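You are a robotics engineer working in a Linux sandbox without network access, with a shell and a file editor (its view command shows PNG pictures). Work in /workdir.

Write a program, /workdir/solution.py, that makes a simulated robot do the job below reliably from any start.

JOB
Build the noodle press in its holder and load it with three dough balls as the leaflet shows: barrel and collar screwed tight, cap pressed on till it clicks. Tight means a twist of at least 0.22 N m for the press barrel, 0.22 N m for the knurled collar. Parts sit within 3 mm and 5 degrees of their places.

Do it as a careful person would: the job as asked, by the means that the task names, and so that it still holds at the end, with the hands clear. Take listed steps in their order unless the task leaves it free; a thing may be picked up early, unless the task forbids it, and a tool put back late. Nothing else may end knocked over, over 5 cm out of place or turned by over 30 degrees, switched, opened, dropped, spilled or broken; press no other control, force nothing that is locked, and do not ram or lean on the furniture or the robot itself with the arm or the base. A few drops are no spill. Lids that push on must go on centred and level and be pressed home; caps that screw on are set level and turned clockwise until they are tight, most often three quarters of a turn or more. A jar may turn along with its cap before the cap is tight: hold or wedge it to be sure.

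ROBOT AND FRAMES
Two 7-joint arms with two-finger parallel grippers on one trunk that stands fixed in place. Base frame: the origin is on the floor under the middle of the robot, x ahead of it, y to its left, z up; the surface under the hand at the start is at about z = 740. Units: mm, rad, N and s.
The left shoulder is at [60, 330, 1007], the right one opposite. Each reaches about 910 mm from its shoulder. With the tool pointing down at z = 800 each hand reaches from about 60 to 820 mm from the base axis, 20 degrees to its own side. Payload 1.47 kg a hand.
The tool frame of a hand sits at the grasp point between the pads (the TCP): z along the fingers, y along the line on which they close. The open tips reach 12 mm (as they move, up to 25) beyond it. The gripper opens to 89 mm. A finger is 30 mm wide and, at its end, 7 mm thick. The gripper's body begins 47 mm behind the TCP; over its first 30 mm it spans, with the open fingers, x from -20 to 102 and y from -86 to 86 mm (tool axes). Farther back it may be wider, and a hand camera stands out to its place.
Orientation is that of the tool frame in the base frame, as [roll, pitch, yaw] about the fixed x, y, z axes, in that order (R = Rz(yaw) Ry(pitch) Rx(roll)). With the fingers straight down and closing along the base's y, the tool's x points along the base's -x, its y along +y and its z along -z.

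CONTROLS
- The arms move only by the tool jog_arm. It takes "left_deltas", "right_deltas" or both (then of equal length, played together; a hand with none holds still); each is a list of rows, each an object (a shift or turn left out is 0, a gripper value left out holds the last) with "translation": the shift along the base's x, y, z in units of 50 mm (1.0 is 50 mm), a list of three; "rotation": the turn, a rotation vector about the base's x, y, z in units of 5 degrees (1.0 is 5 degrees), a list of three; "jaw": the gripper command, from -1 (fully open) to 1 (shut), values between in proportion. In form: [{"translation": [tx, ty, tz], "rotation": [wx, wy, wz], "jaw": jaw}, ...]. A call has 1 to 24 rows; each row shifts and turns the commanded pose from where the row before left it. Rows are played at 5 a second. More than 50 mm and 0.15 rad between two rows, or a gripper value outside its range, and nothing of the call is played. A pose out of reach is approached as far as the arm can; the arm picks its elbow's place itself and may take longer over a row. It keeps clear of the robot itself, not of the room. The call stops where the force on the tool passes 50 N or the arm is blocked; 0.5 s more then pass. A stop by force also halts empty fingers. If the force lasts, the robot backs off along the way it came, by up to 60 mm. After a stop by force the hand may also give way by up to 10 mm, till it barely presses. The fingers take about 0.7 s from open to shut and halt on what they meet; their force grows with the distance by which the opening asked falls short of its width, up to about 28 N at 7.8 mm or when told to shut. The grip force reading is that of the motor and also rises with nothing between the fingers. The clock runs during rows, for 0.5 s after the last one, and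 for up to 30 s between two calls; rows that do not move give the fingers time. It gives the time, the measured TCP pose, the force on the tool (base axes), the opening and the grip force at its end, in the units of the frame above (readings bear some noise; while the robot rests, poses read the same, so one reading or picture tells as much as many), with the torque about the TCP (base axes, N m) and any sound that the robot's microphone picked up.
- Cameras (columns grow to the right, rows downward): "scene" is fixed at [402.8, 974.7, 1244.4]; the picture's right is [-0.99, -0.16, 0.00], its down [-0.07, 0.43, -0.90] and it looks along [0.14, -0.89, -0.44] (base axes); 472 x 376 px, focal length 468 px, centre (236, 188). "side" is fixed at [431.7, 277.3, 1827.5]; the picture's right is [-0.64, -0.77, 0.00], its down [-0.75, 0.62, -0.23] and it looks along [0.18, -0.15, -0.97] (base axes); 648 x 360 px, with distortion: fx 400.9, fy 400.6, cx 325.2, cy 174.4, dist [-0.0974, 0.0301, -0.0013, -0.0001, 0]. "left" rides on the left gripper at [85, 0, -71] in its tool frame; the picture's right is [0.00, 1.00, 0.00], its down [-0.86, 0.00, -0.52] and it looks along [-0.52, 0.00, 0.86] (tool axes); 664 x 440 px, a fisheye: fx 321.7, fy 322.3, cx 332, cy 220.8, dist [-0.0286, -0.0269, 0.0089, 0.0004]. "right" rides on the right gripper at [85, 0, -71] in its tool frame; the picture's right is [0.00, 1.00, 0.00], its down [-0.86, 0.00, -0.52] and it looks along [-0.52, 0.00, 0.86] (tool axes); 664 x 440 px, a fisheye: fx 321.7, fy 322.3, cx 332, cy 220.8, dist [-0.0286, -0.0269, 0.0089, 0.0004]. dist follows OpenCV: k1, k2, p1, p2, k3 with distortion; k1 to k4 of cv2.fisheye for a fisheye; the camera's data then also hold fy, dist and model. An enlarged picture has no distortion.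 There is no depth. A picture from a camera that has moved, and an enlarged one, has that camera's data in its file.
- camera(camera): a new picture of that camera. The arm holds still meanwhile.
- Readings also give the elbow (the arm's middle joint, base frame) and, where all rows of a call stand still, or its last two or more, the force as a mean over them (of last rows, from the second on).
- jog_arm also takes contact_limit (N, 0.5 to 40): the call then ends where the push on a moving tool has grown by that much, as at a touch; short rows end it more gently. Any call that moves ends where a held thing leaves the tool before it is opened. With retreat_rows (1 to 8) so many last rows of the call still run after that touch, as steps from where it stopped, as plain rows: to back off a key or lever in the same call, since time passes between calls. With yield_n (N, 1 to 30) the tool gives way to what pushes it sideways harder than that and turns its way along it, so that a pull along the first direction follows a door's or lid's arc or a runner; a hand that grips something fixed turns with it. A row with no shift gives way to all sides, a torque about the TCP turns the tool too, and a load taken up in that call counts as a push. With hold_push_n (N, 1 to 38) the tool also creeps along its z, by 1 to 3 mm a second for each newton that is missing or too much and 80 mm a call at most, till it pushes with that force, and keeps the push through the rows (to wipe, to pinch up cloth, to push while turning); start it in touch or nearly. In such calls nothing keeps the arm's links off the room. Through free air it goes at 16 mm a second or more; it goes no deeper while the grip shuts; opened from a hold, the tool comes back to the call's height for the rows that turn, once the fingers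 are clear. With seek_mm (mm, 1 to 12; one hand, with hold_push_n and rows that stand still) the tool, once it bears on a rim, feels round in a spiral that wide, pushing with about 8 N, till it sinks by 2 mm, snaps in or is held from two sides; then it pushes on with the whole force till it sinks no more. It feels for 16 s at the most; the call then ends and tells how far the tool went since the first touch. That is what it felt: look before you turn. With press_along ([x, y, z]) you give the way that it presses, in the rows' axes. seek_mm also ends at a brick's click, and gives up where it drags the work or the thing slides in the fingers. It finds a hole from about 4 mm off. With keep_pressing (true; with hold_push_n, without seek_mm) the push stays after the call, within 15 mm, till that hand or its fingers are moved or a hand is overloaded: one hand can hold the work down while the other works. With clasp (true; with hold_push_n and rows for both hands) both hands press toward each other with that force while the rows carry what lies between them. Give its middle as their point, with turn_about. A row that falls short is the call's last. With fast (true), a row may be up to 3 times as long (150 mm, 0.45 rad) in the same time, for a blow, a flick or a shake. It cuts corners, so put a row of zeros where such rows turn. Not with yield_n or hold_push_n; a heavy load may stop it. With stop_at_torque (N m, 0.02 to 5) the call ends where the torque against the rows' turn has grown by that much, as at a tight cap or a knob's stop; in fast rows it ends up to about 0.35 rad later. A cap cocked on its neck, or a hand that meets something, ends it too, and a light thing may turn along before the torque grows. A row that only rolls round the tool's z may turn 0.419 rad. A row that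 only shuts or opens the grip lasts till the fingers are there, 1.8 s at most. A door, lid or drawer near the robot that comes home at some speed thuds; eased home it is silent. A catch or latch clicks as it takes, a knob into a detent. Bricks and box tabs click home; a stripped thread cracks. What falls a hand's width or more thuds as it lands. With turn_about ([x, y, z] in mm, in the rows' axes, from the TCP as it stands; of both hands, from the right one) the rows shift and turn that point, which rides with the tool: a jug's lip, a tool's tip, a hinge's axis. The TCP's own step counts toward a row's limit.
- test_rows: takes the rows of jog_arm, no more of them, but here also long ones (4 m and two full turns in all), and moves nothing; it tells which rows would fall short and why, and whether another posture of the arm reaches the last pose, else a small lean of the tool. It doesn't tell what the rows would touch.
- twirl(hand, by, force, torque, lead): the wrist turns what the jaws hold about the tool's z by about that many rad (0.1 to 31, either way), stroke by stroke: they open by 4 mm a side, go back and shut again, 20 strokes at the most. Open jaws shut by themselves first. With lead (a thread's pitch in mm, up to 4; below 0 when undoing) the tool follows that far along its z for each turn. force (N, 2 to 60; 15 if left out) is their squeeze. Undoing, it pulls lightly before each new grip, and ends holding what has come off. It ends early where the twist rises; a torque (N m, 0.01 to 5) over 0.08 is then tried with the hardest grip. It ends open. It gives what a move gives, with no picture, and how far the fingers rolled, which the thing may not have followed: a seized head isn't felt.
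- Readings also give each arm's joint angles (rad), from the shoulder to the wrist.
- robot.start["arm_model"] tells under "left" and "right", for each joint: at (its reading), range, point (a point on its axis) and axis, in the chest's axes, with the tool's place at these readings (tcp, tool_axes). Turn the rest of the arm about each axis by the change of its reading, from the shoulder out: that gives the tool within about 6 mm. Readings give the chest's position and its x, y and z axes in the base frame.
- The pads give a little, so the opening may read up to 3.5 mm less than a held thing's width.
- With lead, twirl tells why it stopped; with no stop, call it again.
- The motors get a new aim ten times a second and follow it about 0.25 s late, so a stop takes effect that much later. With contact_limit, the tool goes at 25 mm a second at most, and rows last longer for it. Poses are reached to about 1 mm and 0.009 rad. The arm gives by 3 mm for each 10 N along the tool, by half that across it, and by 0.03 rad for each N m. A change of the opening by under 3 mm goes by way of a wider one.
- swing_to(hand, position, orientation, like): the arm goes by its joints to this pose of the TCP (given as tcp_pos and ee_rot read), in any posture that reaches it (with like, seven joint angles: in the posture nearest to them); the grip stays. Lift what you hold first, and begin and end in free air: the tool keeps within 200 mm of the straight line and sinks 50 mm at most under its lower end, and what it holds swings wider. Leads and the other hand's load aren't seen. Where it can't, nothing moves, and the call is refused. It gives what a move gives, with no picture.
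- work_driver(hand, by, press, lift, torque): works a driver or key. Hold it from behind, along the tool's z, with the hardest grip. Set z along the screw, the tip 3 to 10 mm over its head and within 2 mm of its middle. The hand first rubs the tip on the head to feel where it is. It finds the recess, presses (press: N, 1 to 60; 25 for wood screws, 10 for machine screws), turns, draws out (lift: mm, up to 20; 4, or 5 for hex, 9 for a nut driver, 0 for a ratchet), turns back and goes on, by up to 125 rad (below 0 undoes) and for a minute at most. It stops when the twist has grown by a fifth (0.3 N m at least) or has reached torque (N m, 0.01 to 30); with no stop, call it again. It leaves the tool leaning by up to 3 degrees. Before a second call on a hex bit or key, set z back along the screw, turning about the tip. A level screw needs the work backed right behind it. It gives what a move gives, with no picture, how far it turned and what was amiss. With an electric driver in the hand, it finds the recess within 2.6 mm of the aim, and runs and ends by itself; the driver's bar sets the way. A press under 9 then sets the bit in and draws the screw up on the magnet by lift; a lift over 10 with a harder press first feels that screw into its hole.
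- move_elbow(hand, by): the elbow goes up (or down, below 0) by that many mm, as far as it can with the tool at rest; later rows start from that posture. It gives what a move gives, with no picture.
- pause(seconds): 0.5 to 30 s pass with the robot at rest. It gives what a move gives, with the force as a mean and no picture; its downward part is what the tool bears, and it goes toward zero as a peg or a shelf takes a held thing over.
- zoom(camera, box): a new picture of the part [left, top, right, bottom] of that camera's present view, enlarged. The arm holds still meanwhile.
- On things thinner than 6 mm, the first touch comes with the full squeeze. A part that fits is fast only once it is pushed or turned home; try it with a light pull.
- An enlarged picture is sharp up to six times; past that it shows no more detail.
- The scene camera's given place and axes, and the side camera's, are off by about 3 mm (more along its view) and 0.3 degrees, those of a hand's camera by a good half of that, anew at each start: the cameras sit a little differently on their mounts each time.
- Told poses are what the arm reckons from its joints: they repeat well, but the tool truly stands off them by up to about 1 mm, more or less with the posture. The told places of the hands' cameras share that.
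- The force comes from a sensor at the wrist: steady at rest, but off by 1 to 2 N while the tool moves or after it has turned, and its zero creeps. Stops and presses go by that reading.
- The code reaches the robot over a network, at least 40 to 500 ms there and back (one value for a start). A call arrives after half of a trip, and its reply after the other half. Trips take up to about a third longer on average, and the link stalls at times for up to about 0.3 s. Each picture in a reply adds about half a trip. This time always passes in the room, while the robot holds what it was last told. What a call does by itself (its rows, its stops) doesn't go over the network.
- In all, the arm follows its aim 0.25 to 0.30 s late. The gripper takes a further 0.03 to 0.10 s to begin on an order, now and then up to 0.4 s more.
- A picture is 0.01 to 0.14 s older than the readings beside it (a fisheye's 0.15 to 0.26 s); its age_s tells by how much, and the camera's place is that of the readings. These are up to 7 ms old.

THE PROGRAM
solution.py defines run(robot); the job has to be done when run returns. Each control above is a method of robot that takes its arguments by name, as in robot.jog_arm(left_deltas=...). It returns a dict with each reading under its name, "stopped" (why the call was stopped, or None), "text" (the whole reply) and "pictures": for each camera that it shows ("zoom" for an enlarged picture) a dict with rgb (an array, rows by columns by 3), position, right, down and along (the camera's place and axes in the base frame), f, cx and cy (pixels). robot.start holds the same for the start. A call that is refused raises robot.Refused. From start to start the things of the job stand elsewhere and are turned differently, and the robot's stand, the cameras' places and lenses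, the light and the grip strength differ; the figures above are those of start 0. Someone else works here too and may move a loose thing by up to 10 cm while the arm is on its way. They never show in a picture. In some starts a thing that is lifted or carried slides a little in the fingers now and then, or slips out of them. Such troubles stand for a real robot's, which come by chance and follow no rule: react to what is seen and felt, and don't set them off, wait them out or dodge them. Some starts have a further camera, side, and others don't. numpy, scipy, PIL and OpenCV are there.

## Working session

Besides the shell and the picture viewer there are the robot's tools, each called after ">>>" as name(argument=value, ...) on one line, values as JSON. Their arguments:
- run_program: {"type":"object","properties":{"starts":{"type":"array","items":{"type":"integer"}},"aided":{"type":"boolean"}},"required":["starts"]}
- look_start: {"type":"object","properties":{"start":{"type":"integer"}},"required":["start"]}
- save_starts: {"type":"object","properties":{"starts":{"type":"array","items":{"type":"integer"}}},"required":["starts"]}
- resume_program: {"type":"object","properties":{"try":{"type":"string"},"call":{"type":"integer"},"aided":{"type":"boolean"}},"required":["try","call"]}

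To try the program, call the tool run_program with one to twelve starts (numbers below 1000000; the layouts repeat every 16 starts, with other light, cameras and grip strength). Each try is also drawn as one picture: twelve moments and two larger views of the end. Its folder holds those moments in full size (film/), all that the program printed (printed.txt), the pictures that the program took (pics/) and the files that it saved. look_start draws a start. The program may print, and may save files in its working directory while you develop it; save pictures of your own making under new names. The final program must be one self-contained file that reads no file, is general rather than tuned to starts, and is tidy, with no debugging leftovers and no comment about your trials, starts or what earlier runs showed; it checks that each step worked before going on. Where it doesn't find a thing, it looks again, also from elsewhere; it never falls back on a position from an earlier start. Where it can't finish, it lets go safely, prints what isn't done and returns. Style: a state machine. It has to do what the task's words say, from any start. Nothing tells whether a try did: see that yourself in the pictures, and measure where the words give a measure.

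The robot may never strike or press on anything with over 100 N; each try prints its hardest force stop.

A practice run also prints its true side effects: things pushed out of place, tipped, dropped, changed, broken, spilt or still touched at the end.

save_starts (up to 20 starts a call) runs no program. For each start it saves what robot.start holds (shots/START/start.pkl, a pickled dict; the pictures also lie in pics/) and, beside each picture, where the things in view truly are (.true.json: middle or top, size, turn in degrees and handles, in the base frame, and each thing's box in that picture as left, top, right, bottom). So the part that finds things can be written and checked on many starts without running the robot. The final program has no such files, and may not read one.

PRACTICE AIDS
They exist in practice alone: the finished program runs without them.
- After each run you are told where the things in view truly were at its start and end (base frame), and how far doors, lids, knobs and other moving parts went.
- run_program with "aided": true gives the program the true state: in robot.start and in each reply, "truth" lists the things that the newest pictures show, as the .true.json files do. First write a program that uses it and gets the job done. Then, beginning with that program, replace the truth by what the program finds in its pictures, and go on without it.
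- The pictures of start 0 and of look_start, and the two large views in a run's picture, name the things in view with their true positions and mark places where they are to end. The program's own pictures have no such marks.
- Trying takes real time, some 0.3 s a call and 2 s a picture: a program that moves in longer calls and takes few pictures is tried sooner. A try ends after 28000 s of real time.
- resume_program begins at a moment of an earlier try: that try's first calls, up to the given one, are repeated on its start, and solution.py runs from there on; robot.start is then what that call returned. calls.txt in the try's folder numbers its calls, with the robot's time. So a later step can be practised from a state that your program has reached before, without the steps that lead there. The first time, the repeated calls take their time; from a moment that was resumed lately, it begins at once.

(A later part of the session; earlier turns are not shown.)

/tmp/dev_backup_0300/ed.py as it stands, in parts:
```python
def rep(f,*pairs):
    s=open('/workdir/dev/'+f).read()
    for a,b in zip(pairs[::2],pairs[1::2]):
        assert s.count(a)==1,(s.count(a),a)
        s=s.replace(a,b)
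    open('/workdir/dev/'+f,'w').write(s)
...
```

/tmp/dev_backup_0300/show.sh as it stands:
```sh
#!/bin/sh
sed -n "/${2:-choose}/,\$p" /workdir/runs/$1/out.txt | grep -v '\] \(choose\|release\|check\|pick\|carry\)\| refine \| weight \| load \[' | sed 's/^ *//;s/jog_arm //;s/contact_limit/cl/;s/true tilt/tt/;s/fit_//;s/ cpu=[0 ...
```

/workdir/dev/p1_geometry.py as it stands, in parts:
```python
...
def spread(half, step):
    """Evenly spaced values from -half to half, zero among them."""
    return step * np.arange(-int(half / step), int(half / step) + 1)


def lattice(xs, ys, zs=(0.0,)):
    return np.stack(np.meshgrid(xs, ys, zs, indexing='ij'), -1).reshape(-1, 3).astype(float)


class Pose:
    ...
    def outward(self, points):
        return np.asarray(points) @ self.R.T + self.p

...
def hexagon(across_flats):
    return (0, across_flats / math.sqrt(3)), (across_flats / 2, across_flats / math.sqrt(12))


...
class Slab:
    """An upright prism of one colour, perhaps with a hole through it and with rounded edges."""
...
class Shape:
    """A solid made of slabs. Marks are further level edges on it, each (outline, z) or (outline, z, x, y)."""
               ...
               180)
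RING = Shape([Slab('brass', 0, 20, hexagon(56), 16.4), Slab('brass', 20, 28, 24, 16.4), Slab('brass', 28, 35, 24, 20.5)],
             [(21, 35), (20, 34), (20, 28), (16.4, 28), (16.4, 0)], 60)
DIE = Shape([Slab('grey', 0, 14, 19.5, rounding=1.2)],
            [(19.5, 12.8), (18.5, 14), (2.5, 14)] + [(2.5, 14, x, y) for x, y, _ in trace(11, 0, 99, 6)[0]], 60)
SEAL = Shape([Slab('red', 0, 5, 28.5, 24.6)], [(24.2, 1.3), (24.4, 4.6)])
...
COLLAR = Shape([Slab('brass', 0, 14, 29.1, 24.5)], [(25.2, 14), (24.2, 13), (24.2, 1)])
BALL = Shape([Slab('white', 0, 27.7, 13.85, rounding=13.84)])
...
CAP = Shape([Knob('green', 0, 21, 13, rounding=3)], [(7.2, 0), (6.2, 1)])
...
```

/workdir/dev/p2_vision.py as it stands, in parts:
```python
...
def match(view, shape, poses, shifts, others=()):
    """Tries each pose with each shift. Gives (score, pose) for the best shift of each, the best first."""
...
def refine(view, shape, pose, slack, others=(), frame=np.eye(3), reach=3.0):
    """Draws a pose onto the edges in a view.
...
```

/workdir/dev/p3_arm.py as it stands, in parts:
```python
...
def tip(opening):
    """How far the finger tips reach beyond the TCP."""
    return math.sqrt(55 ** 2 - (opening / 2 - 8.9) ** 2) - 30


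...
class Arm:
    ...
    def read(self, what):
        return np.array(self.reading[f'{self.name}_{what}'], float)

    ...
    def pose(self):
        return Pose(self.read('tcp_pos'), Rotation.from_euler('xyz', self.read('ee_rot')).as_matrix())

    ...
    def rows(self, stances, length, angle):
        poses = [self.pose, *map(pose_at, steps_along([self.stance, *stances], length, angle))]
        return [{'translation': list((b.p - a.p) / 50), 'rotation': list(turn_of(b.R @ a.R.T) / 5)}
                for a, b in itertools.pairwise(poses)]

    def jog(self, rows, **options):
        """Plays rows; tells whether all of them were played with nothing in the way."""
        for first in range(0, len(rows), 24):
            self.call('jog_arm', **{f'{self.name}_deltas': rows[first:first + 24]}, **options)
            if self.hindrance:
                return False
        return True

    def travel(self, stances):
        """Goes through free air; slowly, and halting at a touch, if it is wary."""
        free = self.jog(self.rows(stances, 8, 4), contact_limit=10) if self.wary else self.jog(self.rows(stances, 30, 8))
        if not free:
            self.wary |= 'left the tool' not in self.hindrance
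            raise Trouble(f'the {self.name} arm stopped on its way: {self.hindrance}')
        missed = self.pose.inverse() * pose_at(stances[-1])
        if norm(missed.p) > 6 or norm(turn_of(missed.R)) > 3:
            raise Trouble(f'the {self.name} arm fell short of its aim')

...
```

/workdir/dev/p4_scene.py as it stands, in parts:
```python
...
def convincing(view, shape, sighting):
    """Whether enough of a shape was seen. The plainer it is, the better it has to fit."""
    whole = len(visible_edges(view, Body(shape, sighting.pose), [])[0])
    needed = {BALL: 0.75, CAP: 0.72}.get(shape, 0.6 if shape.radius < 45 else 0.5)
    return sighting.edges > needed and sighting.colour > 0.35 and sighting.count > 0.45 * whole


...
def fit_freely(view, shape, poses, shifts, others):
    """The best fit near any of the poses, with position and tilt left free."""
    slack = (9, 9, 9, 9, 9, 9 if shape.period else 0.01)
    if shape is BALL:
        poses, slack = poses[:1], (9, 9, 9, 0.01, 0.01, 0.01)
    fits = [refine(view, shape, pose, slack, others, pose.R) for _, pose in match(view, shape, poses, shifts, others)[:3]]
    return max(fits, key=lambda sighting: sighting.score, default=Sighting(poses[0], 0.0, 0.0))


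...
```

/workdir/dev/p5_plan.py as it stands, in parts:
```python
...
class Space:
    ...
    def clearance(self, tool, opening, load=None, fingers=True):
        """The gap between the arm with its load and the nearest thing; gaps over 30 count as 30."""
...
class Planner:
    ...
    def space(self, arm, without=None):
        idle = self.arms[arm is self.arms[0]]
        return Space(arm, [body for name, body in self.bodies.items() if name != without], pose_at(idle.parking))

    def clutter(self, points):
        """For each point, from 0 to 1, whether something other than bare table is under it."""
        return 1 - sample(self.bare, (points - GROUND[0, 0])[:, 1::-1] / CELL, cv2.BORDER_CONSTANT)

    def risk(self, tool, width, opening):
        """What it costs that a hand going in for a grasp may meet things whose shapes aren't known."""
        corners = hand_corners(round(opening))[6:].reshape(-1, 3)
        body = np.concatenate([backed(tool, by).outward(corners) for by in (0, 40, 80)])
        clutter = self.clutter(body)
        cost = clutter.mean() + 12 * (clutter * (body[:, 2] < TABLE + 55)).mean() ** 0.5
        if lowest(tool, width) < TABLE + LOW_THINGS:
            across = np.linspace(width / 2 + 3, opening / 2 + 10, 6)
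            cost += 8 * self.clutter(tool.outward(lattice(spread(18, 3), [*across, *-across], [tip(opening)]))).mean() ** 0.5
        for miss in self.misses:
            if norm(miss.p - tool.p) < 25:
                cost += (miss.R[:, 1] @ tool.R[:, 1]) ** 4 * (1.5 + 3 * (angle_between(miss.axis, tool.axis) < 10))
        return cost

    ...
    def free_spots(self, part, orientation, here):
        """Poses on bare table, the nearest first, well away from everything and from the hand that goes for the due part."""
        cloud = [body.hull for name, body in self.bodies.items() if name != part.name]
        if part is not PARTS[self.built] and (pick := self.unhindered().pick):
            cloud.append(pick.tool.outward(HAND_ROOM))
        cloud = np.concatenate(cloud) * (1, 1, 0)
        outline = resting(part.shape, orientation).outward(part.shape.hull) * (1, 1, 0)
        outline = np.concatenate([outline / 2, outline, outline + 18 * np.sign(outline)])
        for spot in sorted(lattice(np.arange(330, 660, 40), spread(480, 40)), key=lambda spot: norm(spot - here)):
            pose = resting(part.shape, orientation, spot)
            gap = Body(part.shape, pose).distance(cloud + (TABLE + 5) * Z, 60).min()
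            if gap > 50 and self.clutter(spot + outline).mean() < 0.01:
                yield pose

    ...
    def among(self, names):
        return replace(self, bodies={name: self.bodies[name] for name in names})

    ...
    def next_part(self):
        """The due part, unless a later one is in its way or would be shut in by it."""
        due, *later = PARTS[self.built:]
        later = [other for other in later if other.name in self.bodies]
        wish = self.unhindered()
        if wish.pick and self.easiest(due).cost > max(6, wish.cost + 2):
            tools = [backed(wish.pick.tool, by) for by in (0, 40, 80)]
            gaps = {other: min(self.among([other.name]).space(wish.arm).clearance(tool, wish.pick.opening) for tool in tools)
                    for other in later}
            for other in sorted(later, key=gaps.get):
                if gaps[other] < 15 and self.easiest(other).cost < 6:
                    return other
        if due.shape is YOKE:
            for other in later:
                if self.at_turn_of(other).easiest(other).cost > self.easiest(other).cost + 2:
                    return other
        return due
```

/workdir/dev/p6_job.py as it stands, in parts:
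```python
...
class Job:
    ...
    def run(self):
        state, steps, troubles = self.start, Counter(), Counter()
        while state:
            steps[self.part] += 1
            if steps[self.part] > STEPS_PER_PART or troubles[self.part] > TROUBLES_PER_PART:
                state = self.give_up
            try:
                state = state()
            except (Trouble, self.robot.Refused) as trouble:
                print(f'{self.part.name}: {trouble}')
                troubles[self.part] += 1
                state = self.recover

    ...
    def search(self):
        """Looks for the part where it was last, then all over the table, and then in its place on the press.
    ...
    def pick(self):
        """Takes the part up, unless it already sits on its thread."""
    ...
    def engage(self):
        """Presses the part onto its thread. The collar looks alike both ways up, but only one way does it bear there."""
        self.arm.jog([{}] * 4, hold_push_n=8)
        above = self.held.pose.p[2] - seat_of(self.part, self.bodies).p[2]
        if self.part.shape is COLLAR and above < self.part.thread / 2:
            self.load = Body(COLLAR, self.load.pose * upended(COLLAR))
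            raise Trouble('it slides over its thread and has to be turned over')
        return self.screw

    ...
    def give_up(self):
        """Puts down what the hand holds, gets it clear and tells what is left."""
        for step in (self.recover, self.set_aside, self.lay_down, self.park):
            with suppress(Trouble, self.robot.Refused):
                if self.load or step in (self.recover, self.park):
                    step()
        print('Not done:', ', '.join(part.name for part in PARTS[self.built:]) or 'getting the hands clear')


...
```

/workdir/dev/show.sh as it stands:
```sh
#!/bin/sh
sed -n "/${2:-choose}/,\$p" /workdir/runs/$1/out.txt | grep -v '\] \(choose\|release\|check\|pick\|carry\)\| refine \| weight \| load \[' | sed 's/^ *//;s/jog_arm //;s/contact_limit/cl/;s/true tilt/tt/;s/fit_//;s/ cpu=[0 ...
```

```bash
cd /workdir/dev && cat ed.py stats.py && python3 stats.py '03[1-5]' 2>&1 | head -60; awk 'length>120{print FILENAME": "FNR": "length}' p*.py
```

```text
def rep(f,*pairs):
    s=open('/workdir/dev/'+f).read()
    for a,b in zip(pairs[::2],pairs[1::2]):
        assert s.count(a)==1,(s.count(a),a)
        s=s.replace(a,b)
    open('/workdir/dev/'+f,'w').write(s)
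def between(f,a,b,new):
    s=open('/workdir/dev/'+f).read(); i=s.index(a); j=s.index(b,i+1) if b else len(s)
    open('/workdir/dev/'+f,'w').write(s[:i]+new+s[j:])
import glob,re,sys,numpy as np,collections
T=collections.defaultdict(list);F=collections.defaultdict(list)
for f in sorted(glob.glob('/workdir/runs/%s_*/out.txt'%sys.argv[1])):
    for l in open(f):
        m=re.match(r'\s*#(\d+) fit_loose (\w+) \[(.*?)\] tilt (\S+) yaw \S+ e (\S+) c (\S+)(?: err \[(.*?)\] true tilt (\d+))?',l)
        if not m or m[2]=='HOLDER': continue
        e,c=float(m[5]),float(m[6]); tag=f.split('/')[3].replace('start','')+'#'+m[1]
        if not m[7]: 
            if e<0.8: F[m[2]].append((e,c,tag+'?'+m[3]))
            continue
        err=np.linalg.norm([float(x) for x in m[7].split()]); dt=abs(float(m[4])-float(m[8]))
        if m[2] in('BALL',): dt=0
        if m[2] in('DIE','SEAL','COLLAR','YOKE','BAR'): dt=min(dt,180-dt)
        (T if err<7 and dt<10 else F)[m[2]].append((e,c,tag+' %.0f/%.0f'%(err,dt)))
for k in T:
    t=sorted(T[k]); f=sorted([x for x in F[k] if x[1]>.35],reverse=True)
    print(k,len(t),'true e',[x[0] for x in t[:6]],'c',sorted(x[1] for x in t)[:3]); print('   false',len(f),[f'{a} {b} {c}' for a,b,c in f[:4]])
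YOKE 78 true e [0.51, 0.58, 0.61, 0.64, 0.65, 0.65] c [0.66, 0.69, 0.7]
   false 3 ['0.31 0.61 035_27#9 45/0', '0.28 0.58 035_28#59 51/0', '0.13 0.71 033_25#75 9/0']
BAR 51 true e [0.62, 0.62, 0.64, 0.66, 0.67, 0.67] c [0.56, 0.57, 0.62]
   false 1 ['0.19 0.63 031_14#87 66/0']
SEAL 59 true e [0.69, 0.76, 0.76, 0.77, 0.77, 0.78] c [0.92, 0.93, 0.94]
   false 0 []
DIE 54 true e [0.68, 0.77, 0.77, 0.8, 0.81, 0.83] c [0.6, 0.71, 0.71]
   false 37 ['0.56 0.93 035_28#15 569/20', '0.55 0.97 035_33#16 908/18', '0.48 0.84 032_1#13 767/5', '0.47 0.8 032_22#29 752/2']
CAP 52 true e [0.55, 0.57, 0.57, 0.81, 0.83, 0.84] c [0.88, 0.89, 0.9]
   false 1 ['0.37 0.63 035_29#126 15/3']
BALL 160 true e [0.74, 0.82, 0.83, 0.85, 0.86, 0.86] c [0.4, 0.41, 0.5]
   false 1197 ['0.89 0.85 035_28#744 10/0', '0.89 0.84 035_28#775 10/0', '0.87 1.0 033_24#391 263/0', '0.86 0.84 035_28#681 10/0']
BARREL 102 true e [0.27, 0.6, 0.61, 0.61, 0.61, 0.62] c [0.58, 0.66, 0.66]
   false 1 ['0.22 0.67 035_29#46 22/0']
PEG 45 true e [0.73, 0.75, 0.75, 0.75, 0.75, 0.77] c [0.48, 0.51, 0.51]
   false 17 ['0.37 0.41 033_26#130 610/0', '0.33 0.85 033_26#138 758/0', '0.31 0.73 033_26#145 711/0', '0.31 0.69 033_26#135 701/0']
COLLAR 77 true e [0.0, 0.6, 0.66, 0.76, 0.77, 0.79] c [0.25, 0.5, 0.92]
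   false 104 ['0.73 1.0 033_25#17 505/10', '0.61 0.78 035_27#106 336/3', '0.6 0.77 035_27#142 334/3', '0.59 0.74 035_27#115 335/4']
RING 69 true e [0.19, 0.27, 0.42, 0.49, 0.59, 0.6] c [0.38, 0.63, 0.74]
   false 55 ['0.73 1.0 033_24#27?496.2 204.3 757.5', '0.68 1.0 032_16#23 256/0', '0.55 0.88 033_23#32 11/178', '0.52 1.0 032_16#30 242/0']
p1_geometry.py: 262: 121
p3_arm.py: 151: 121
p4_scene.py: 85: 122
p5_plan.py: 281: 125
p5_plan.py: 346: 125
p5_plan.py: 416: 125
p6_job.py: 441: 121
```

```bash
cd /workdir/dev && python3 - <<'E'
from ed import rep
rep('p4_scene.py',"{BALL: 0.75, CAP: 0.72}","{BALL: 0.75, CAP: 0.72, COLLAR: 0.65}",
"""    fits = [refine(view, shape, pose, slack, others, pose.R) for _, pose in match(view, shape, poses, shifts, others)[:3]]
""","""    matches = match(view, shape, poses, shifts, others)[:3]
    fits = [refine(view, shape, pose, slack, others, pose.R) for _, pose in matches]
""")
rep('p1_geometry.py',"""RING = Shape([Slab('brass', 0, 20, hexagon(56), 16.4), Slab('brass', 20, 28, 24, 16.4), Slab('brass', 28, 35, 24, 20.5)],
""","""RING = Shape([Slab('brass', 0, 20, hexagon(56), 16.4), Slab('brass', 20, 28, 24, 16.4),
              Slab('brass', 28, 35, 24, 20.5)],
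""")
rep('p3_arm.py',"""        free = self.jog(self.rows(stances, 8, 4), contact_limit=10) if self.wary else self.jog(self.rows(stances, 30, 8))
        if not free:
""","""        if self.wary:
            free = self.jog(self.rows(stances, 8, 4), contact_limit=10)
        else:
            free = self.jog(self.rows(stances, 30, 8))
        if not free:
""")
rep('p5_plan.py',"""            cost += 8 * self.clutter(tool.outward(lattice(spread(18, 3), [*across, *-across], [tip(opening)]))).mean() ** 0.5
""","""            tips = tool.outward(lattice(spread(18, 3), [*across, *-across], [tip(opening)]))
            cost += 8 * self.clutter(tips).mean() ** 0.5
""",
'''"""Poses on bare table, the nearest first, well away from everything and from the hand that goes for the due part."""''',
'''"""Poses on bare table, the nearest first, clear of everything and of the hand that fetches the due part."""''',
"""            gaps = {other: min(self.among([other.name]).space(wish.arm).clearance(tool, wish.pick.opening) for tool in tools)
                    for other in later}
""","""            spaces = {other: self.among([other.name]).space(wish.arm) for other in later}
            gaps = {other: min(spaces[other].clearance(tool, wish.pick.opening) for tool in tools) for other in later}
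""")
rep('p6_job.py','''"""Presses the part onto its thread. The collar looks alike both ways up, but only one way does it bear there."""''',
'''"""Presses the part onto its thread. The collar looks alike both ways up, but bears there only one way."""''',
"except (Trouble, self.robot.Refused) as trouble:","except (Trouble, ValueError, self.robot.Refused) as trouble:",
"with suppress(Trouble, self.robot.Refused):","with suppress(Trouble, ValueError, self.robot.Refused):")
E
awk 'length>120{print FILENAME": "FNR": "length}' p*.py; ./build.sh dbg.py; echo ok
```

```text
ok
```

>>> run_program(starts=[39,40,41,42,43,44,45], aided=true)

```text
start 39: the program ran to its end; ended at 875 s after 384 calls; force stops 0; side effects: none; picture: runs/036_start39/film.png
truly, at the start (base frame, mm): six-sided die ring middle [360.0, 261.0, 757.0], turned -122.0 degrees; seven-hole die middle [538.0, 302.0, 747.0], turned -98.0 degrees; rubber seal middle [588.0, 402.0, 749.0], turned 90.0 degrees; dark handle yoke middle [723.0, 233.0, 749.0], turned 88.0 degrees; stiff dough ball middle [441.0, -72.0, 754.0], turned 90.0 degrees; stiff dough ball middle [384.0, -212.0, 754.0], turned -37.0 degrees; stiff dough ball middle [526.0, 148.0, 754.0], turned -40.0 degrees; plunger peg middle [592.0, -210.0, 792.0], turned 120.0 degrees; pale plunger bar middle [688.0, -104.0, 748.0], turned -93.0 degrees; press barrel middle [626.0, 286.0, 803.0], turned -118.0 degrees; knurled collar middle [595.0, -60.0, 747.0], turned -111.0 degrees; plunger cap middle [464.0, 195.0, 750.0], turned -164.0 degrees
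truly, at the end (base frame, mm): six-sided die ring middle [595.0, 120.0, 771.0], turned -150.0 degrees; seven-hole die middle [595.0, 119.0, 789.0], turned -30.0 degrees; rubber seal middle [595.0, 120.0, 776.0], turned 48.0 degrees; dark handle yoke middle [595.0, 119.0, 880.0], turned 89.0 degrees; stiff dough ball middle [596.0, 124.0, 836.0], turned -157.0 degrees; stiff dough ball middle [592.0, 116.0, 862.0], turned 6.0 degrees; stiff dough ball middle [594.0, 115.0, 810.0], turned 70.0 degrees; plunger peg middle [597.0, 121.0, 928.0], turned 120.0 degrees; pale plunger bar middle [598.0, 122.0, 959.0], turned -90.0 degrees; press barrel middle [595.0, 120.0, 842.0], turned -128.0 degrees; knurled collar middle [595.0, 120.0, 896.0], turned -153.0 degrees; plunger cap middle [599.0, 123.0, 978.0], turned -134.0 degrees; purple lined steaming tray middle [580.0, -395.0, 765.0], turned -96.0 degrees
yoke: it has slid in the fingers
The press is built and loaded.

start 40: the program ran to its end; ended at 961 s after 414 calls; force stops 0; side effects: none; picture: runs/036_start40/film.png
truly, at the start (base frame, mm): six-sided die ring middle [550.0, 242.0, 757.0], turned 115.0 degrees; seven-hole die middle [451.0, 365.0, 747.0], turned -150.0 degrees; rubber seal middle [604.0, 449.0, 742.0], turned 67.0 degrees; dark handle yoke middle [782.0, 373.0, 749.0], turned -93.0 degrees; stiff dough ball middle [679.0, -53.0, 754.0], turned 143.0 degrees; stiff dough ball middle [413.0, 98.0, 754.0], turned -177.0 degrees; stiff dough ball middle [528.0, 146.0, 754.0], turned -103.0 degrees; plunger peg middle [671.0, 39.0, 792.0], turned 179.0 degrees; pale plunger bar middle [782.0, -8.0, 748.0], turned -90.0 degrees; press barrel middle [684.0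, 340.0, 803.0], turned -108.0 degrees; knurled collar middle [447.0, 191.0, 747.0], turned -75.0 degrees; plunger cap middle [687.0, -131.0, 750.0], turned 108.0 degrees; steamer stand middle [645.0, -580.0, 814.0], turned -90.0 degrees; purple lined steaming tray middle [630.0, -345.0, 765.0], turned -96.0 degrees
truly, at the end (base frame, mm): six-sided die ring middle [645.0, 170.0, 771.0], turned 30.0 degrees; seven-hole die middle [645.0, 169.0, 789.0], turned -91.0 degrees; rubber seal middle [645.0, 169.0, 776.0], turned 143.0 degrees; dark handle yoke middle [645.0, 169.0, 880.0], turned -92.0 degrees; stiff dough ball middle [649.0, 168.0, 810.0], turned 88.0 degrees; stiff dough ball middle [640.0, 171.0, 836.0], turned -80.0 degrees; stiff dough ball middle [649.0, 170.0, 862.0], turned -18.0 degrees; plunger peg middle [643.0, 169.0, 928.0], turned -166.0 degrees; pale plunger bar middle [641.0, 167.0, 959.0], turned -90.0 degrees; press barrel middle [645.0, 170.0, 842.0], turned -102.0 degrees; knurled collar middle [645.0, 170.0, 896.0], turned -57.0 degrees; plunger cap middle [640.0, 167.0, 978.0], turned -163.0 degrees
The press is built and loaded.

start 41: the program ran to its end; ended at 964 s after 432 calls; force stops 0; side effects: none; picture: runs/036_start41/film.png
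truly, at the start (base frame, mm): six-sided die ring middle [558.0, 246.0, 757.0], turned -140.0 degrees; seven-hole die middle [617.0, 507.0, 747.0], turned -76.0 degrees; rubber seal middle [699.0, 431.0, 748.0], turned 75.0 degrees; dark handle yoke middle [837.0, 358.0, 749.0], turned -85.0 degrees; stiff dough ball middle [664.0, -10.0, 754.0], turned 119.0 degrees; stiff dough ball middle [583.0, 74.0, 754.0], turned 136.0 degrees; stiff dough ball middle [520.0, -121.0, 754.0], turned -27.0 degrees; plunger peg middle [563.0, -57.0, 792.0], turned -132.0 degrees; pale plunger bar middle [821.0, -82.0, 748.0], turned 79.0 degrees; press barrel middle [688.0, 307.0, 803.0], turned 75.0 degrees; knurled collar middle [489.0, 36.0, 747.0], turned -162.0 degrees; plunger cap middle [453.0, -195.0, 750.0], turned -141.0 degrees
truly, at the end (base frame, mm): six-sided die ring middle [695.0, 120.0, 771.0], turned -148.0 degrees; seven-hole die middle [695.0, 120.0, 789.0], turned -29.0 degrees; rubber seal middle [695.0, 120.0, 776.0], turned 140.0 degrees; dark handle yoke middle [695.0, 120.0, 880.0], turned -90.0 degrees; stiff dough ball middle [696.0, 125.0, 810.0], turned 158.0 degrees; stiff dough ball middle [693.0, 116.0, 836.0], turned 52.0 degrees; stiff dough ball middle [697.0, 124.0, 862.0], turned 147.0 degrees; plunger peg middle [693.0, 119.0, 928.0], turned -88.0 degrees; pale plunger bar middle [692.0, 118.0, 959.0], turned 90.0 degrees; press barrel middle [695.0, 120.0, 842.0], turned 37.0 degrees; knurled collar middle [695.0, 120.0, 896.0], turned -128.0 degrees; plunger cap middle [691.0, 117.0, 978.0], turned -142.0 degrees
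The press is built and loaded.

start 42: the program ran to its end; ended at 1071 s after 451 calls; force stops 0; side effects: none; picture: runs/036_start42/film.png
truly, at the start (base frame, mm): six-sided die ring middle [483.0, 177.0, 757.0], turned 10.0 degrees; seven-hole die middle [543.0, 303.0, 747.0], turned 56.0 degrees; rubber seal middle [624.0, 283.0, 752.0], turned 97.0 degrees; dark handle yoke middle [744.0, 197.0, 749.0], turned -93.0 degrees; stiff dough ball middle [334.0, -218.0, 754.0], turned 97.0 degrees; stiff dough ball middle [531.0, -157.0, 762.0], turned 72.0 degrees; stiff dough ball middle [618.0, -195.0, 754.0], turned 159.0 degrees; plunger peg middle [464.0, -169.0, 792.0], turned -76.0 degrees; pale plunger bar middle [738.0, -183.0, 748.0], turned 91.0 degrees; press barrel middle [630.0, 140.0, 803.0], turned 39.0 degrees; knurled collar middle [449.0, -20.0, 747.0], turned 144.0 degrees; plunger cap middle [581.0, -105.0, 750.0], turned -66.0 degrees
truly, at the end (base frame, mm): six-sided die ring middle [595.0, 20.0, 771.0], turned -28.0 degrees; seven-hole die middle [595.0, 20.0, 789.0], turned 93.0 degrees; rubber seal middle [595.0, 20.0, 776.0], turned 87.0 degrees; dark handle yoke middle [595.0, 20.0, 880.0], turned -92.0 degrees; stiff dough ball middle [599.0, 19.0, 862.0], turned 34.0 degrees; stiff dough ball middle [599.0, 17.0, 810.0], turned 133.0 degrees; stiff dough ball middle [591.0, 22.0, 836.0], turned -38.0 degrees; plunger peg middle [593.0, 21.0, 928.0], turned -76.0 degrees; pale plunger bar middle [592.0, 22.0, 959.0], turned 90.0 degrees; press barrel middle [595.0, 20.0, 842.0], turned 32.0 degrees; knurled collar middle [595.0, 20.0, 896.0], turned 179.0 degrees; plunger cap middle [591.0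, 22.0, 978.0], turned -17.0 degrees; purple lined steaming tray middle [580.0, -495.0, 765.0], turned -96.0 degrees
seal: it is not properly between the fingers, which are 8 mm apart
seal: it is not properly between the fingers, which are 5 mm apart
seal: it is not properly between the fingers, which are 0 mm apart
cap: it is not properly between the fingers, which are 0 mm apart
The press is built and loaded.

start 43: the program ran to its end; ended at 934 s after 401 calls; force stops 0; side effects: none; picture: runs/036_start43/film.png
truly, at the start (base frame, mm): six-sided die ring middle [403.0, 126.0, 757.0], turned -87.0 degrees; seven-hole die middle [520.0, 351.0, 747.0], turned -158.0 degrees; rubber seal middle [611.0, 247.0, 742.0], turned 78.0 degrees; dark handle yoke middle [731.0, 273.0, 749.0], turned -94.0 degrees; stiff dough ball middle [368.0, -20.0, 754.0], turned -63.0 degrees; stiff dough ball middle [608.0, -266.0, 754.0], turned -35.0 degrees; stiff dough ball middle [514.0, -300.0, 754.0], turned 44.0 degrees; plunger peg middle [494.0, 69.0, 792.0], turned -19.0 degrees; pale plunger bar middle [713.0, -83.0, 748.0], turned -94.0 degrees; press barrel middle [428.0, 212.0, 803.0], turned 108.0 degrees; knurled collar middle [621.0, -142.0, 747.0], turned 72.0 degrees; plunger cap middle [628.0, -27.0, 750.0], turned 172.0 degrees; purple lined steaming tray middle [580.0, -445.0, 765.0], turned -96.0 degrees; white noodle nest middle [745.0, -366.0, 749.0], turned -150.0 degrees
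truly, at the end (base frame, mm): six-sided die ring middle [595.0, 70.0, 771.0], turned -88.0 degrees; seven-hole die middle [595.0, 70.0, 789.0], turned -88.0 degrees; rubber seal middle [595.0, 70.0, 776.0], turned 170.0 degrees; dark handle yoke middle [596.0, 70.0, 880.0], turned -89.0 degrees; stiff dough ball middle [591.0, 73.0, 862.0], turned -126.0 degrees; stiff dough ball middle [590.0, 71.0, 810.0], turned 44.0 degrees; stiff dough ball middle [599.0, 68.0, 836.0], turned 91.0 degrees; plunger peg middle [597.0, 69.0, 928.0], turned 56.0 degrees; pale plunger bar middle [599.0, 68.0, 959.0], turned -90.0 degrees; press barrel middle [595.0, 70.0, 842.0], turned 101.0 degrees; knurled collar middle [595.0, 70.0, 896.0], turned -100.0 degrees; plunger cap middle [600.0, 67.0, 978.0], turned -144.0 degrees; purple lined steaming tray middle [580.0, -445.0, 765.0], turned -96.0 degrees
The press is built and loaded.

start 44: the program ran to its end; ended at 975 s after 446 calls; force stops 0; side effects: none; picture: runs/036_start44/film.png
truly, at the start (base frame, mm): six-sided die ring middle [430.0, 173.0, 757.0], turned -123.0 degrees; seven-hole die middle [471.0, -15.0, 747.0], turned 89.0 degrees; rubber seal middle [530.0, 147.0, 742.0], turned 113.0 degrees; dark handle yoke middle [717.0, 155.0, 749.0], turned -90.0 degrees; stiff dough ball middle [499.0, -376.0, 754.0], turned 19.0 degrees; stiff dough ball middle [535.0, 70.0, 754.0], turned 171.0 degrees; stiff dough ball middle [479.0, -70.0, 754.0], turned 155.0 degrees; plunger peg middle [587.0, -281.0, 792.0], turned 117.0 degrees; pale plunger bar middle [727.0, -186.0, 748.0], turned 81.0 degrees; press barrel middle [493.0, 302.0, 803.0], turned 124.0 degrees; knurled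 collar middle [400.0, -211.0, 747.0], turned 12.0 degrees; plunger cap middle [611.0, -213.0, 750.0], turned -168.0 degrees
truly, at the end (base frame, mm): six-sided die ring middle [595.0, -30.0, 771.0], turned -148.0 degrees; seven-hole die middle [595.0, -30.0, 789.0], turned 93.0 degrees; rubber seal middle [595.0, -30.0, 776.0], turned 116.0 degrees; dark handle yoke middle [596.0, -30.0, 880.0], turned -88.0 degrees; stiff dough ball middle [591.0, -27.0, 862.0], turned 65.0 degrees; stiff dough ball middle [592.0, -26.0, 810.0], turned 30.0 degrees; stiff dough ball middle [599.0, -32.0, 836.0], turned -166.0 degrees; plunger peg middle [597.0, -31.0, 928.0], turned 170.0 degrees; pale plunger bar middle [599.0, -31.0, 959.0], turned 90.0 degrees; press barrel middle [595.0, -30.0, 842.0], turned 103.0 degrees; knurled collar middle [595.0, -30.0, 896.0], turned -101.0 degrees; plunger cap middle [599.0, -32.0, 978.0], turned -3.0 degrees
die ring: the fingers met something on the way down
die: it is not properly between the fingers, which are 0 mm apart
peg: it is not properly between the fingers, which are 12 mm apart
The press is built and loaded.

start 45: the program ran to its end; ended at 948 s after 376 calls; force stops 0; side effects: none; picture: runs/036_start45/film.png
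truly, at the start (base frame, mm): six-sided die ring middle [533.0, 371.0, 757.0], turned -23.0 degrees; seven-hole die middle [673.0, 465.0, 747.0], turned 3.0 degrees; rubber seal middle [618.0, 350.0, 749.0], turned 90.0 degrees; dark handle yoke middle [726.0, 266.0, 749.0], turned -89.0 degrees; stiff dough ball middle [382.0, -90.0, 754.0], turned 40.0 degrees; stiff dough ball middle [565.0, -90.0, 754.0], turned 111.0 degrees; stiff dough ball middle [383.0, 2.0, 754.0], turned 149.0 degrees; plunger peg middle [632.0, -151.0, 792.0], turned -6.0 degrees; pale plunger bar middle [734.0, -64.0, 748.0], turned -94.0 degrees; press barrel middle [370.0, 77.0, 803.0], turned -63.0 degrees; knurled collar middle [461.0, 153.0, 747.0], turned -65.0 degrees; plunger cap middle [625.0, -42.0, 750.0], turned -97.0 degrees; purple lined steaming tray middle [580.0, -395.0, 765.0], turned -96.0 degrees; white noodle nest middle [745.0, -316.0, 749.0], turned -150.0 degrees
truly, at the end (base frame, mm): six-sided die ring middle [595.0, 120.0, 771.0], turned -30.0 degrees; seven-hole die middle [595.0, 120.0, 789.0], turned -88.0 degrees; rubber seal middle [595.0, 120.0, 776.0], turned 166.0 degrees; dark handle yoke middle [595.0, 119.0, 880.0], turned -91.0 degrees; stiff dough ball middle [598.0, 116.0, 862.0], turned 82.0 degrees; stiff dough ball middle [599.0, 118.0, 810.0], turned 83.0 degrees; stiff dough ball middle [591.0, 123.0, 836.0], turned -122.0 degrees; plunger peg middle [594.0, 122.0, 928.0], turned 25.0 degrees; pale plunger bar middle [593.0, 123.0, 959.0], turned -90.0 degrees; press barrel middle [595.0, 120.0, 842.0], turned -72.0 degrees; knurled collar middle [595.0, 120.0, 896.0], turned 13.0 degrees; plunger cap middle [592.0, 123.0, 978.0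], turned -22.0 degrees; purple lined steaming tray middle [580.0, -395.0, 765.0], turned -96.0 degrees
The press is built and loaded.
```

View /workdir/runs/036_start42/film.png

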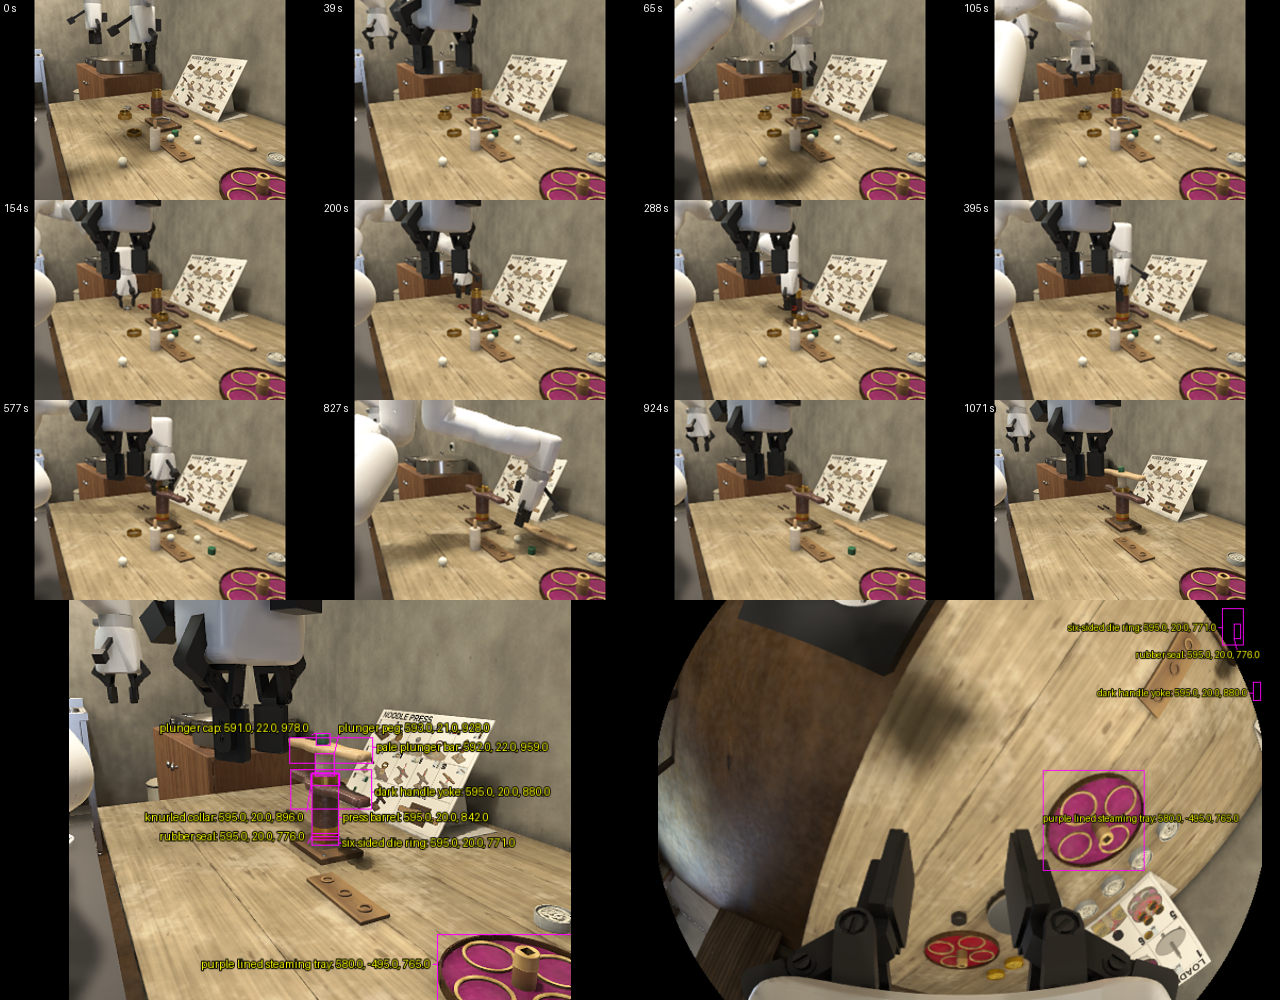

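```bash
cd /workdir; ls pics | head -50; ls runs | head -20; ./dev/show.sh 036_start42 "approach seal" 190 | head -70
```

```text
all_left.png
all_right.png
all_scene.png
all_side.png
leaf.png
m1.png
m2.png
002_start1
003_start1
004_start1
005_start1
006_start1
007_start1
008_start1
009_start1
010_start1
011_start1
012_start1
013_start1
014_start0
014_start10
014_start11
014_start12
014_start2
014_start3
014_start4
014_start5
[104 t=193] approach seal
#33 loose SEAL [624.6 282.4 754.0] tilt 0.3 yaw 0.0 e 0.94 c 1.00 err [ 0.6 -0.6 2.0] tt 0 yaw 97.0
plan left cost 0.7 grasp 0.0 lean 0 twist 125 open 73 
TROUBLE it is not properly between the fingers, which are 8 mm apart
[114 t=211] recover seal
[116 t=216] search seal
#34 loose SEAL [641.6 296.4 749.2] tilt 4.1 yaw 0.0 e 0.47 c 0.66 err [-4.4 2.4 -1.8] tt 18 yaw 104.0
#35 loose SEAL [645.9 293.6 753.5] tilt 18.0 yaw -1.8 e 0.94 c 1.00 err [-0.1 -0.4 2.5] tt 18 yaw 104.0
[119 t=216] approach seal
#36 loose SEAL [646.5 294.3 752.4] tilt 18.7 yaw -5.3 e 0.92 c 1.00 err [0.5 0.3 1.4] tt 18 yaw 104.0
plan left cost 1.7 grasp 0.6 lean 15 twist 193 open 73 
TROUBLE it is not properly between the fingers, which are 5 mm apart
[129 t=236] recover seal
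[131 t=241] search seal
#37 loose SEAL [636.9 284.0 742.5] tilt 0.0 yaw -4.6 e 0.04 c 0.13 err [-13.1 17.0 -5.5] tt 11 yaw 96.0
#38 loose SEAL [650.6 267.0 749.0] tilt 11.3 yaw 0.7 e 0.95 c 1.00 err [ 0.6 -0.0 1.0] tt 11 yaw 96.0
[134 t=241] approach seal
#39 loose SEAL [650.0 266.8 749.1] tilt 11.5 yaw 0.8 e 0.91 c 1.00 err [ 0.0 -0.2 1.1] tt 11 yaw 96.0
plan left cost 1.4 grasp 0.6 lean 15 twist 142 open 73 
TROUBLE it is not properly between the fingers, which are 0 mm apart
[144 t=259] recover seal
[146 t=265] search seal
#40 loose SEAL [645.4 261.4 749.3] tilt 11.0 yaw 0.7 e 0.93 c 1.00 err [ 0.4 -0.6 1.3] tt 11 yaw 85.0
[147 t=265] approach seal
#41 loose SEAL [645.1 261.4 748.8] tilt 11.1 yaw 0.7 e 0.94 c 1.00 err [ 0.1 -0.6 0.8] tt 11 yaw 85.0
plan left cost 3.9 grasp 0.0 lean 0 twist 147 open 73 
#43 freely SEAL [556.9 57.8 812.2] tilt 0.2 yaw -0.0 e 0.92 c 0.97 err [ 0.9 -0.2 1.2] tt 0 yaw 85.0
#44 level RING [594.8 20.1 771.5] tilt 0.0 yaw 90.0 e 0.77 c 0.69 err [0.8 0.1 0.5] tt 0 yaw -30.0
[160 t=288] insert seal
163 {'cl': 4} [594.3, 20.6, 797.3] F [0.0, 0.1, 0.4] w 56.8 touch
#45 freely SEAL [594.8 20.5 778.3] tilt 0.6 yaw 89.9 e 0.87 c 0.95 err [ 0.8 -0.5 2.3] tt 0 yaw 85.0
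[167 t=302] accept seal
[167 t=302] approach barrel
#46 loose BARREL [629.9 140.3 803.5] tilt 0.0 yaw -0.0 e 0.84 c 0.78 err [-0.1 0.3 0.5] tt 0 yaw 39.0
plan left cost 0.4 grasp 0.0 lean 0 twist 153 open 72 
#48 freely BARREL [556.4 58.9 873.1] tilt 0.7 yaw -0.4 e 0.94 c 0.87 err [ 0.4 -0.1 1.1] tt 0 yaw 39.0
#49 level RING [594.8 20.4 771.5] tilt 0.0 yaw 90.0 e 0.78 c 0.71 err [0.8 0.4 0.5] tt 0 yaw -30.0
[181 t=325] insert barrel
187 {'cl': 4} [594.7, 20.6, 878.3] F [-0.1, -0.1, -2.4] w 55.6 touch
[187 t=336] engage barrel
188 {'hold_push_n': 8} [595.2, 20.1, 878.4] F [-2.8, 1.7, 6.2] w 55.6
[188 t=337] screw barrel
189 twirl {} [595.3, 19.6, 875.5] F [0.1, 0.1, 0.0] w 70.4 fingers rolled: 6.283 strokes: 4
190 twirl {} [595.2, 19.8, 872.5] F [0.5, -0.2, -0.4] w 70.4 fingers rolled: 6.283 strokes: 4
191 twirl {} [595.0, 20.4, 870.1] F [0.2, 0.2, -0.5] w 70.0 fingers rolled: 6.283 strokes: 4
192 twirl {} [594.9, 20.5, 870.2] F [0.7, 0.0, -0.2] w 69.6 fingers rolled: 0.035 strokes: 2 stopped: the twist at the wrist rose to the torque asked for
[192 t=435] accept barrel
[195 t=441] approach cap
#50 loose CAP [ 581.4 -104.7 750.5] tilt 0.0 yaw 0.0 e 0.98 c 0.97 err [0.4 0.3 0.5] tt 0 yaw -66.0
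plan left cost 3.8 grasp 0.0 lean 0 twist 160 open 42 aside
TROUBLE it is not properly between the fingers, which are 0 mm apart
[205 t=466] recover cap
[207 t=470] search cap
#51 loose CAP [584.6 -98.1 750.5] tilt 0.0 yaw -0.0 e 0.11 c 0.00 err [-41.4 37.9 0.5] tt 0 yaw -63.0
#52 loose CAP [ 625.6 -135.6 750.5] tilt 0.0 yaw 0.0 e 0.97 c 1.00 err [-0.4 0.4 0.5] tt 0 yaw -63.0
[210 t=470] approach cap
#53 loose CAP [ 624.9 -135.4 750.5] tilt 0.0 yaw -0.0 e 0.97 c 0.98 err [-1.1 0.6 0.5] tt 0 yaw -63.0
plan right cost 3.0 grasp 0.0 lean 0 twist 154 open 42 aside
[223 t=510] set_aside cap
#55 freely CAP [ 610.8 -279.2 781.7] tilt 13.3 yaw -0.8 e 0.88 c 0.80 err [0.8 1.8 1.7] tt 1 yaw -62.0
227 {'cl': 3} [609.7, -281.1, 768.3] F [0.3, -0.1, 0.1] w 25.6 touch
#56 loose CAP [ 609.3 -281.1 750.5] tilt 0.0 yaw -0.0 e 0.98 c 0.99 err [-0.7 -0.1 0.5] tt 0 yaw -62.0
[231 t=524] approach yoke
#57 loose YOKE [743.4 198.4 749.0] tilt 0.0 yaw 87.1 e 0.78 c 0.95 err [-0.6 1.4 0.0] tt 0 yaw -93.0
plan left cost 6.1 grasp 0.0 lean 0 twist 98 open 88 
#59 freely YOKE [523.8 65.2 936.8] tilt 0.1 yaw 90.3 e 0.81 c 0.69 err [-0.2 1.2 0.8] tt 0 yaw -90.0
#60 level BARREL [595.8 19.9 842.5] tilt 0.0 yaw 89.9 e 0.72 c 0.83 err [ 0.8 -0.1 0.5] tt 0 yaw 32.0
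[246 t=561] insert yoke
253 {'cl': 4} [595.9, 20.0, 889.9] F [-0.3, 0.3, 0.4] w 72.0 touch
#61 freely YOKE [595.6 19.9 880.0] tilt 0.5 yaw 89.4 e 0.83 c 0.77 err [-0.4 0.9 -0.0] tt 0 yaw -91.0
```

```bash
cd /workdir; python3 - <<'E'
import glob,re
for f in sorted(glob.glob('runs/0[23]*/out.txt')):
    L=open(f).read().split('\n')
    for i,l in enumerate(L):
        if re.search(r'\] pick seal',l):
            j=max(k for k in range(i) if 'fit_loose SEAL' in L[k])
            m=re.search(r'SEAL \[(.*?)\] tilt (\S+).*err \[(.*?)\] true tilt (\d+)',L[j])
            if m and float(m[1].split()[2])>743.5:
                print(f.split('/')[1],m[1],m[2],'err',m[3],'tt',m[4],'|',L[i+1].strip()[:80])
E
```

```text
021_start4 640.7 359.5 748.7 10.8 err -0.3  1.5  0.7 tt 11 | TROUBLE it is not properly between the fingers, which are 0 mm apart
022_start5 631.5 269.7 750.6 14.7 err -0.5 -0.3  1.6 tt 14 | [117 t=223 cpu=39] carry seal
022_start6 672.1 410.9 749.8 13.4 err  0.1 -0.1  0.8 tt 13 | [185 t=339 cpu=57] carry seal
022_start7 588.6 401.5 748.3 12.7 err  0.6 -0.5 -0.7 tt 12 | [128 t=212 cpu=41] carry seal
023_start10 625.7 283.7 754.1 0.4 err 1.7 0.7 2.1 tt 0 | [111 t=224 cpu=31] carry seal
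023_start9 699.2 430.4 747.1 11.0 err  0.2  0.4 -0.9 tt 11 | [115 t=204 cpu=33] carry seal
026_start13 617.6 350.2 750.0 14.2 err -0.4  0.2  1.0 tt 14 | [152 t=276 cpu=40] carry seal
032_start19 624.0 134.4 753.1 0.3 err -1.0 -0.6  1.1 tt 0 | weight [ 0.3 -0.1  0.4]
032_start20 640.6 357.7 748.7 10.1 err -0.4 -0.3  0.7 tt 11 | TROUBLE it is not properly between the fingers, which are 4 mm apart
032_start20 659.6 355.5 748.2 11.2 err  0.6 -1.5  0.2 tt 11 | weight [-0.3  0.1  0.0]
032_start5 632.4 270.4 750.2 14.8 err 0.4 0.4 1.2 tt 14 | TROUBLE it is not properly between the fingers, which are 4 mm apart
032_start5 624.8 255.4 750.2 13.2 err -0.2  0.4  1.2 tt 13 | weight [ 0.1  0.2 -0.4]
033_start23 587.3 400.1 749.1 12.7 err -0.7 -1.9  0.1 tt 12 | weight [-0.6 -0.4 -0.1]
033_start25 698.5 430.9 748.7 11.3 err -0.5  0.9  0.7 tt 11 | weight [ 0.3 -0.1  0.1]
033_start26 623.9 280.4 753.9 0.3 err -0.1 -2.6  1.9 tt 0 | weight [-0.2  0.0 -0.1]
035_start28 540.9  58.6 751.6 15.8 err -1.1  0.6  1.6 tt 16 | weight [-0.1  0.3  0.0]
035_start29 618.4 349.6 750.4 15.0 err  0.4 -0.4  1.4 tt 14 | weight [0.2 0.4 0.2]
036_start39 588.2 402.5 749.1 12.0 err 0.2 0.5 0.1 tt 12 | weight [ 0.1  0.0 -0.2]
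036_start41 699.0 430.8 748.3 10.1 err  0.0 -0.2  0.3 tt 11 | weight [-0.2  0.0  0.0]
036_start42 624.6 282.4 754.0 0.3 err  0.6 -0.6  2.0 tt 0 | TROUBLE it is not properly between the fingers, which are 8 mm apart
036_start42 646.5 294.3 752.4 18.7 err 0.5 0.3 1.4 tt 18 | TROUBLE it is not properly between the fingers, which are 5 mm apart
036_start42 650.0 266.8 749.1 11.5 err  0.0 -0.2  1.1 tt 11 | TROUBLE it is not properly between the fingers, which are 0 mm apart
036_start42 645.1 261.4 748.8 11.1 err  0.1 -0.6  0.8 tt 11 | weight [-0.1  0.0 -0.2]
036_start45 617.9 350.0 750.7 14.2 err -0.1 -0.0  1.7 tt 14 | weight [0.2 0.0 0.1]
```

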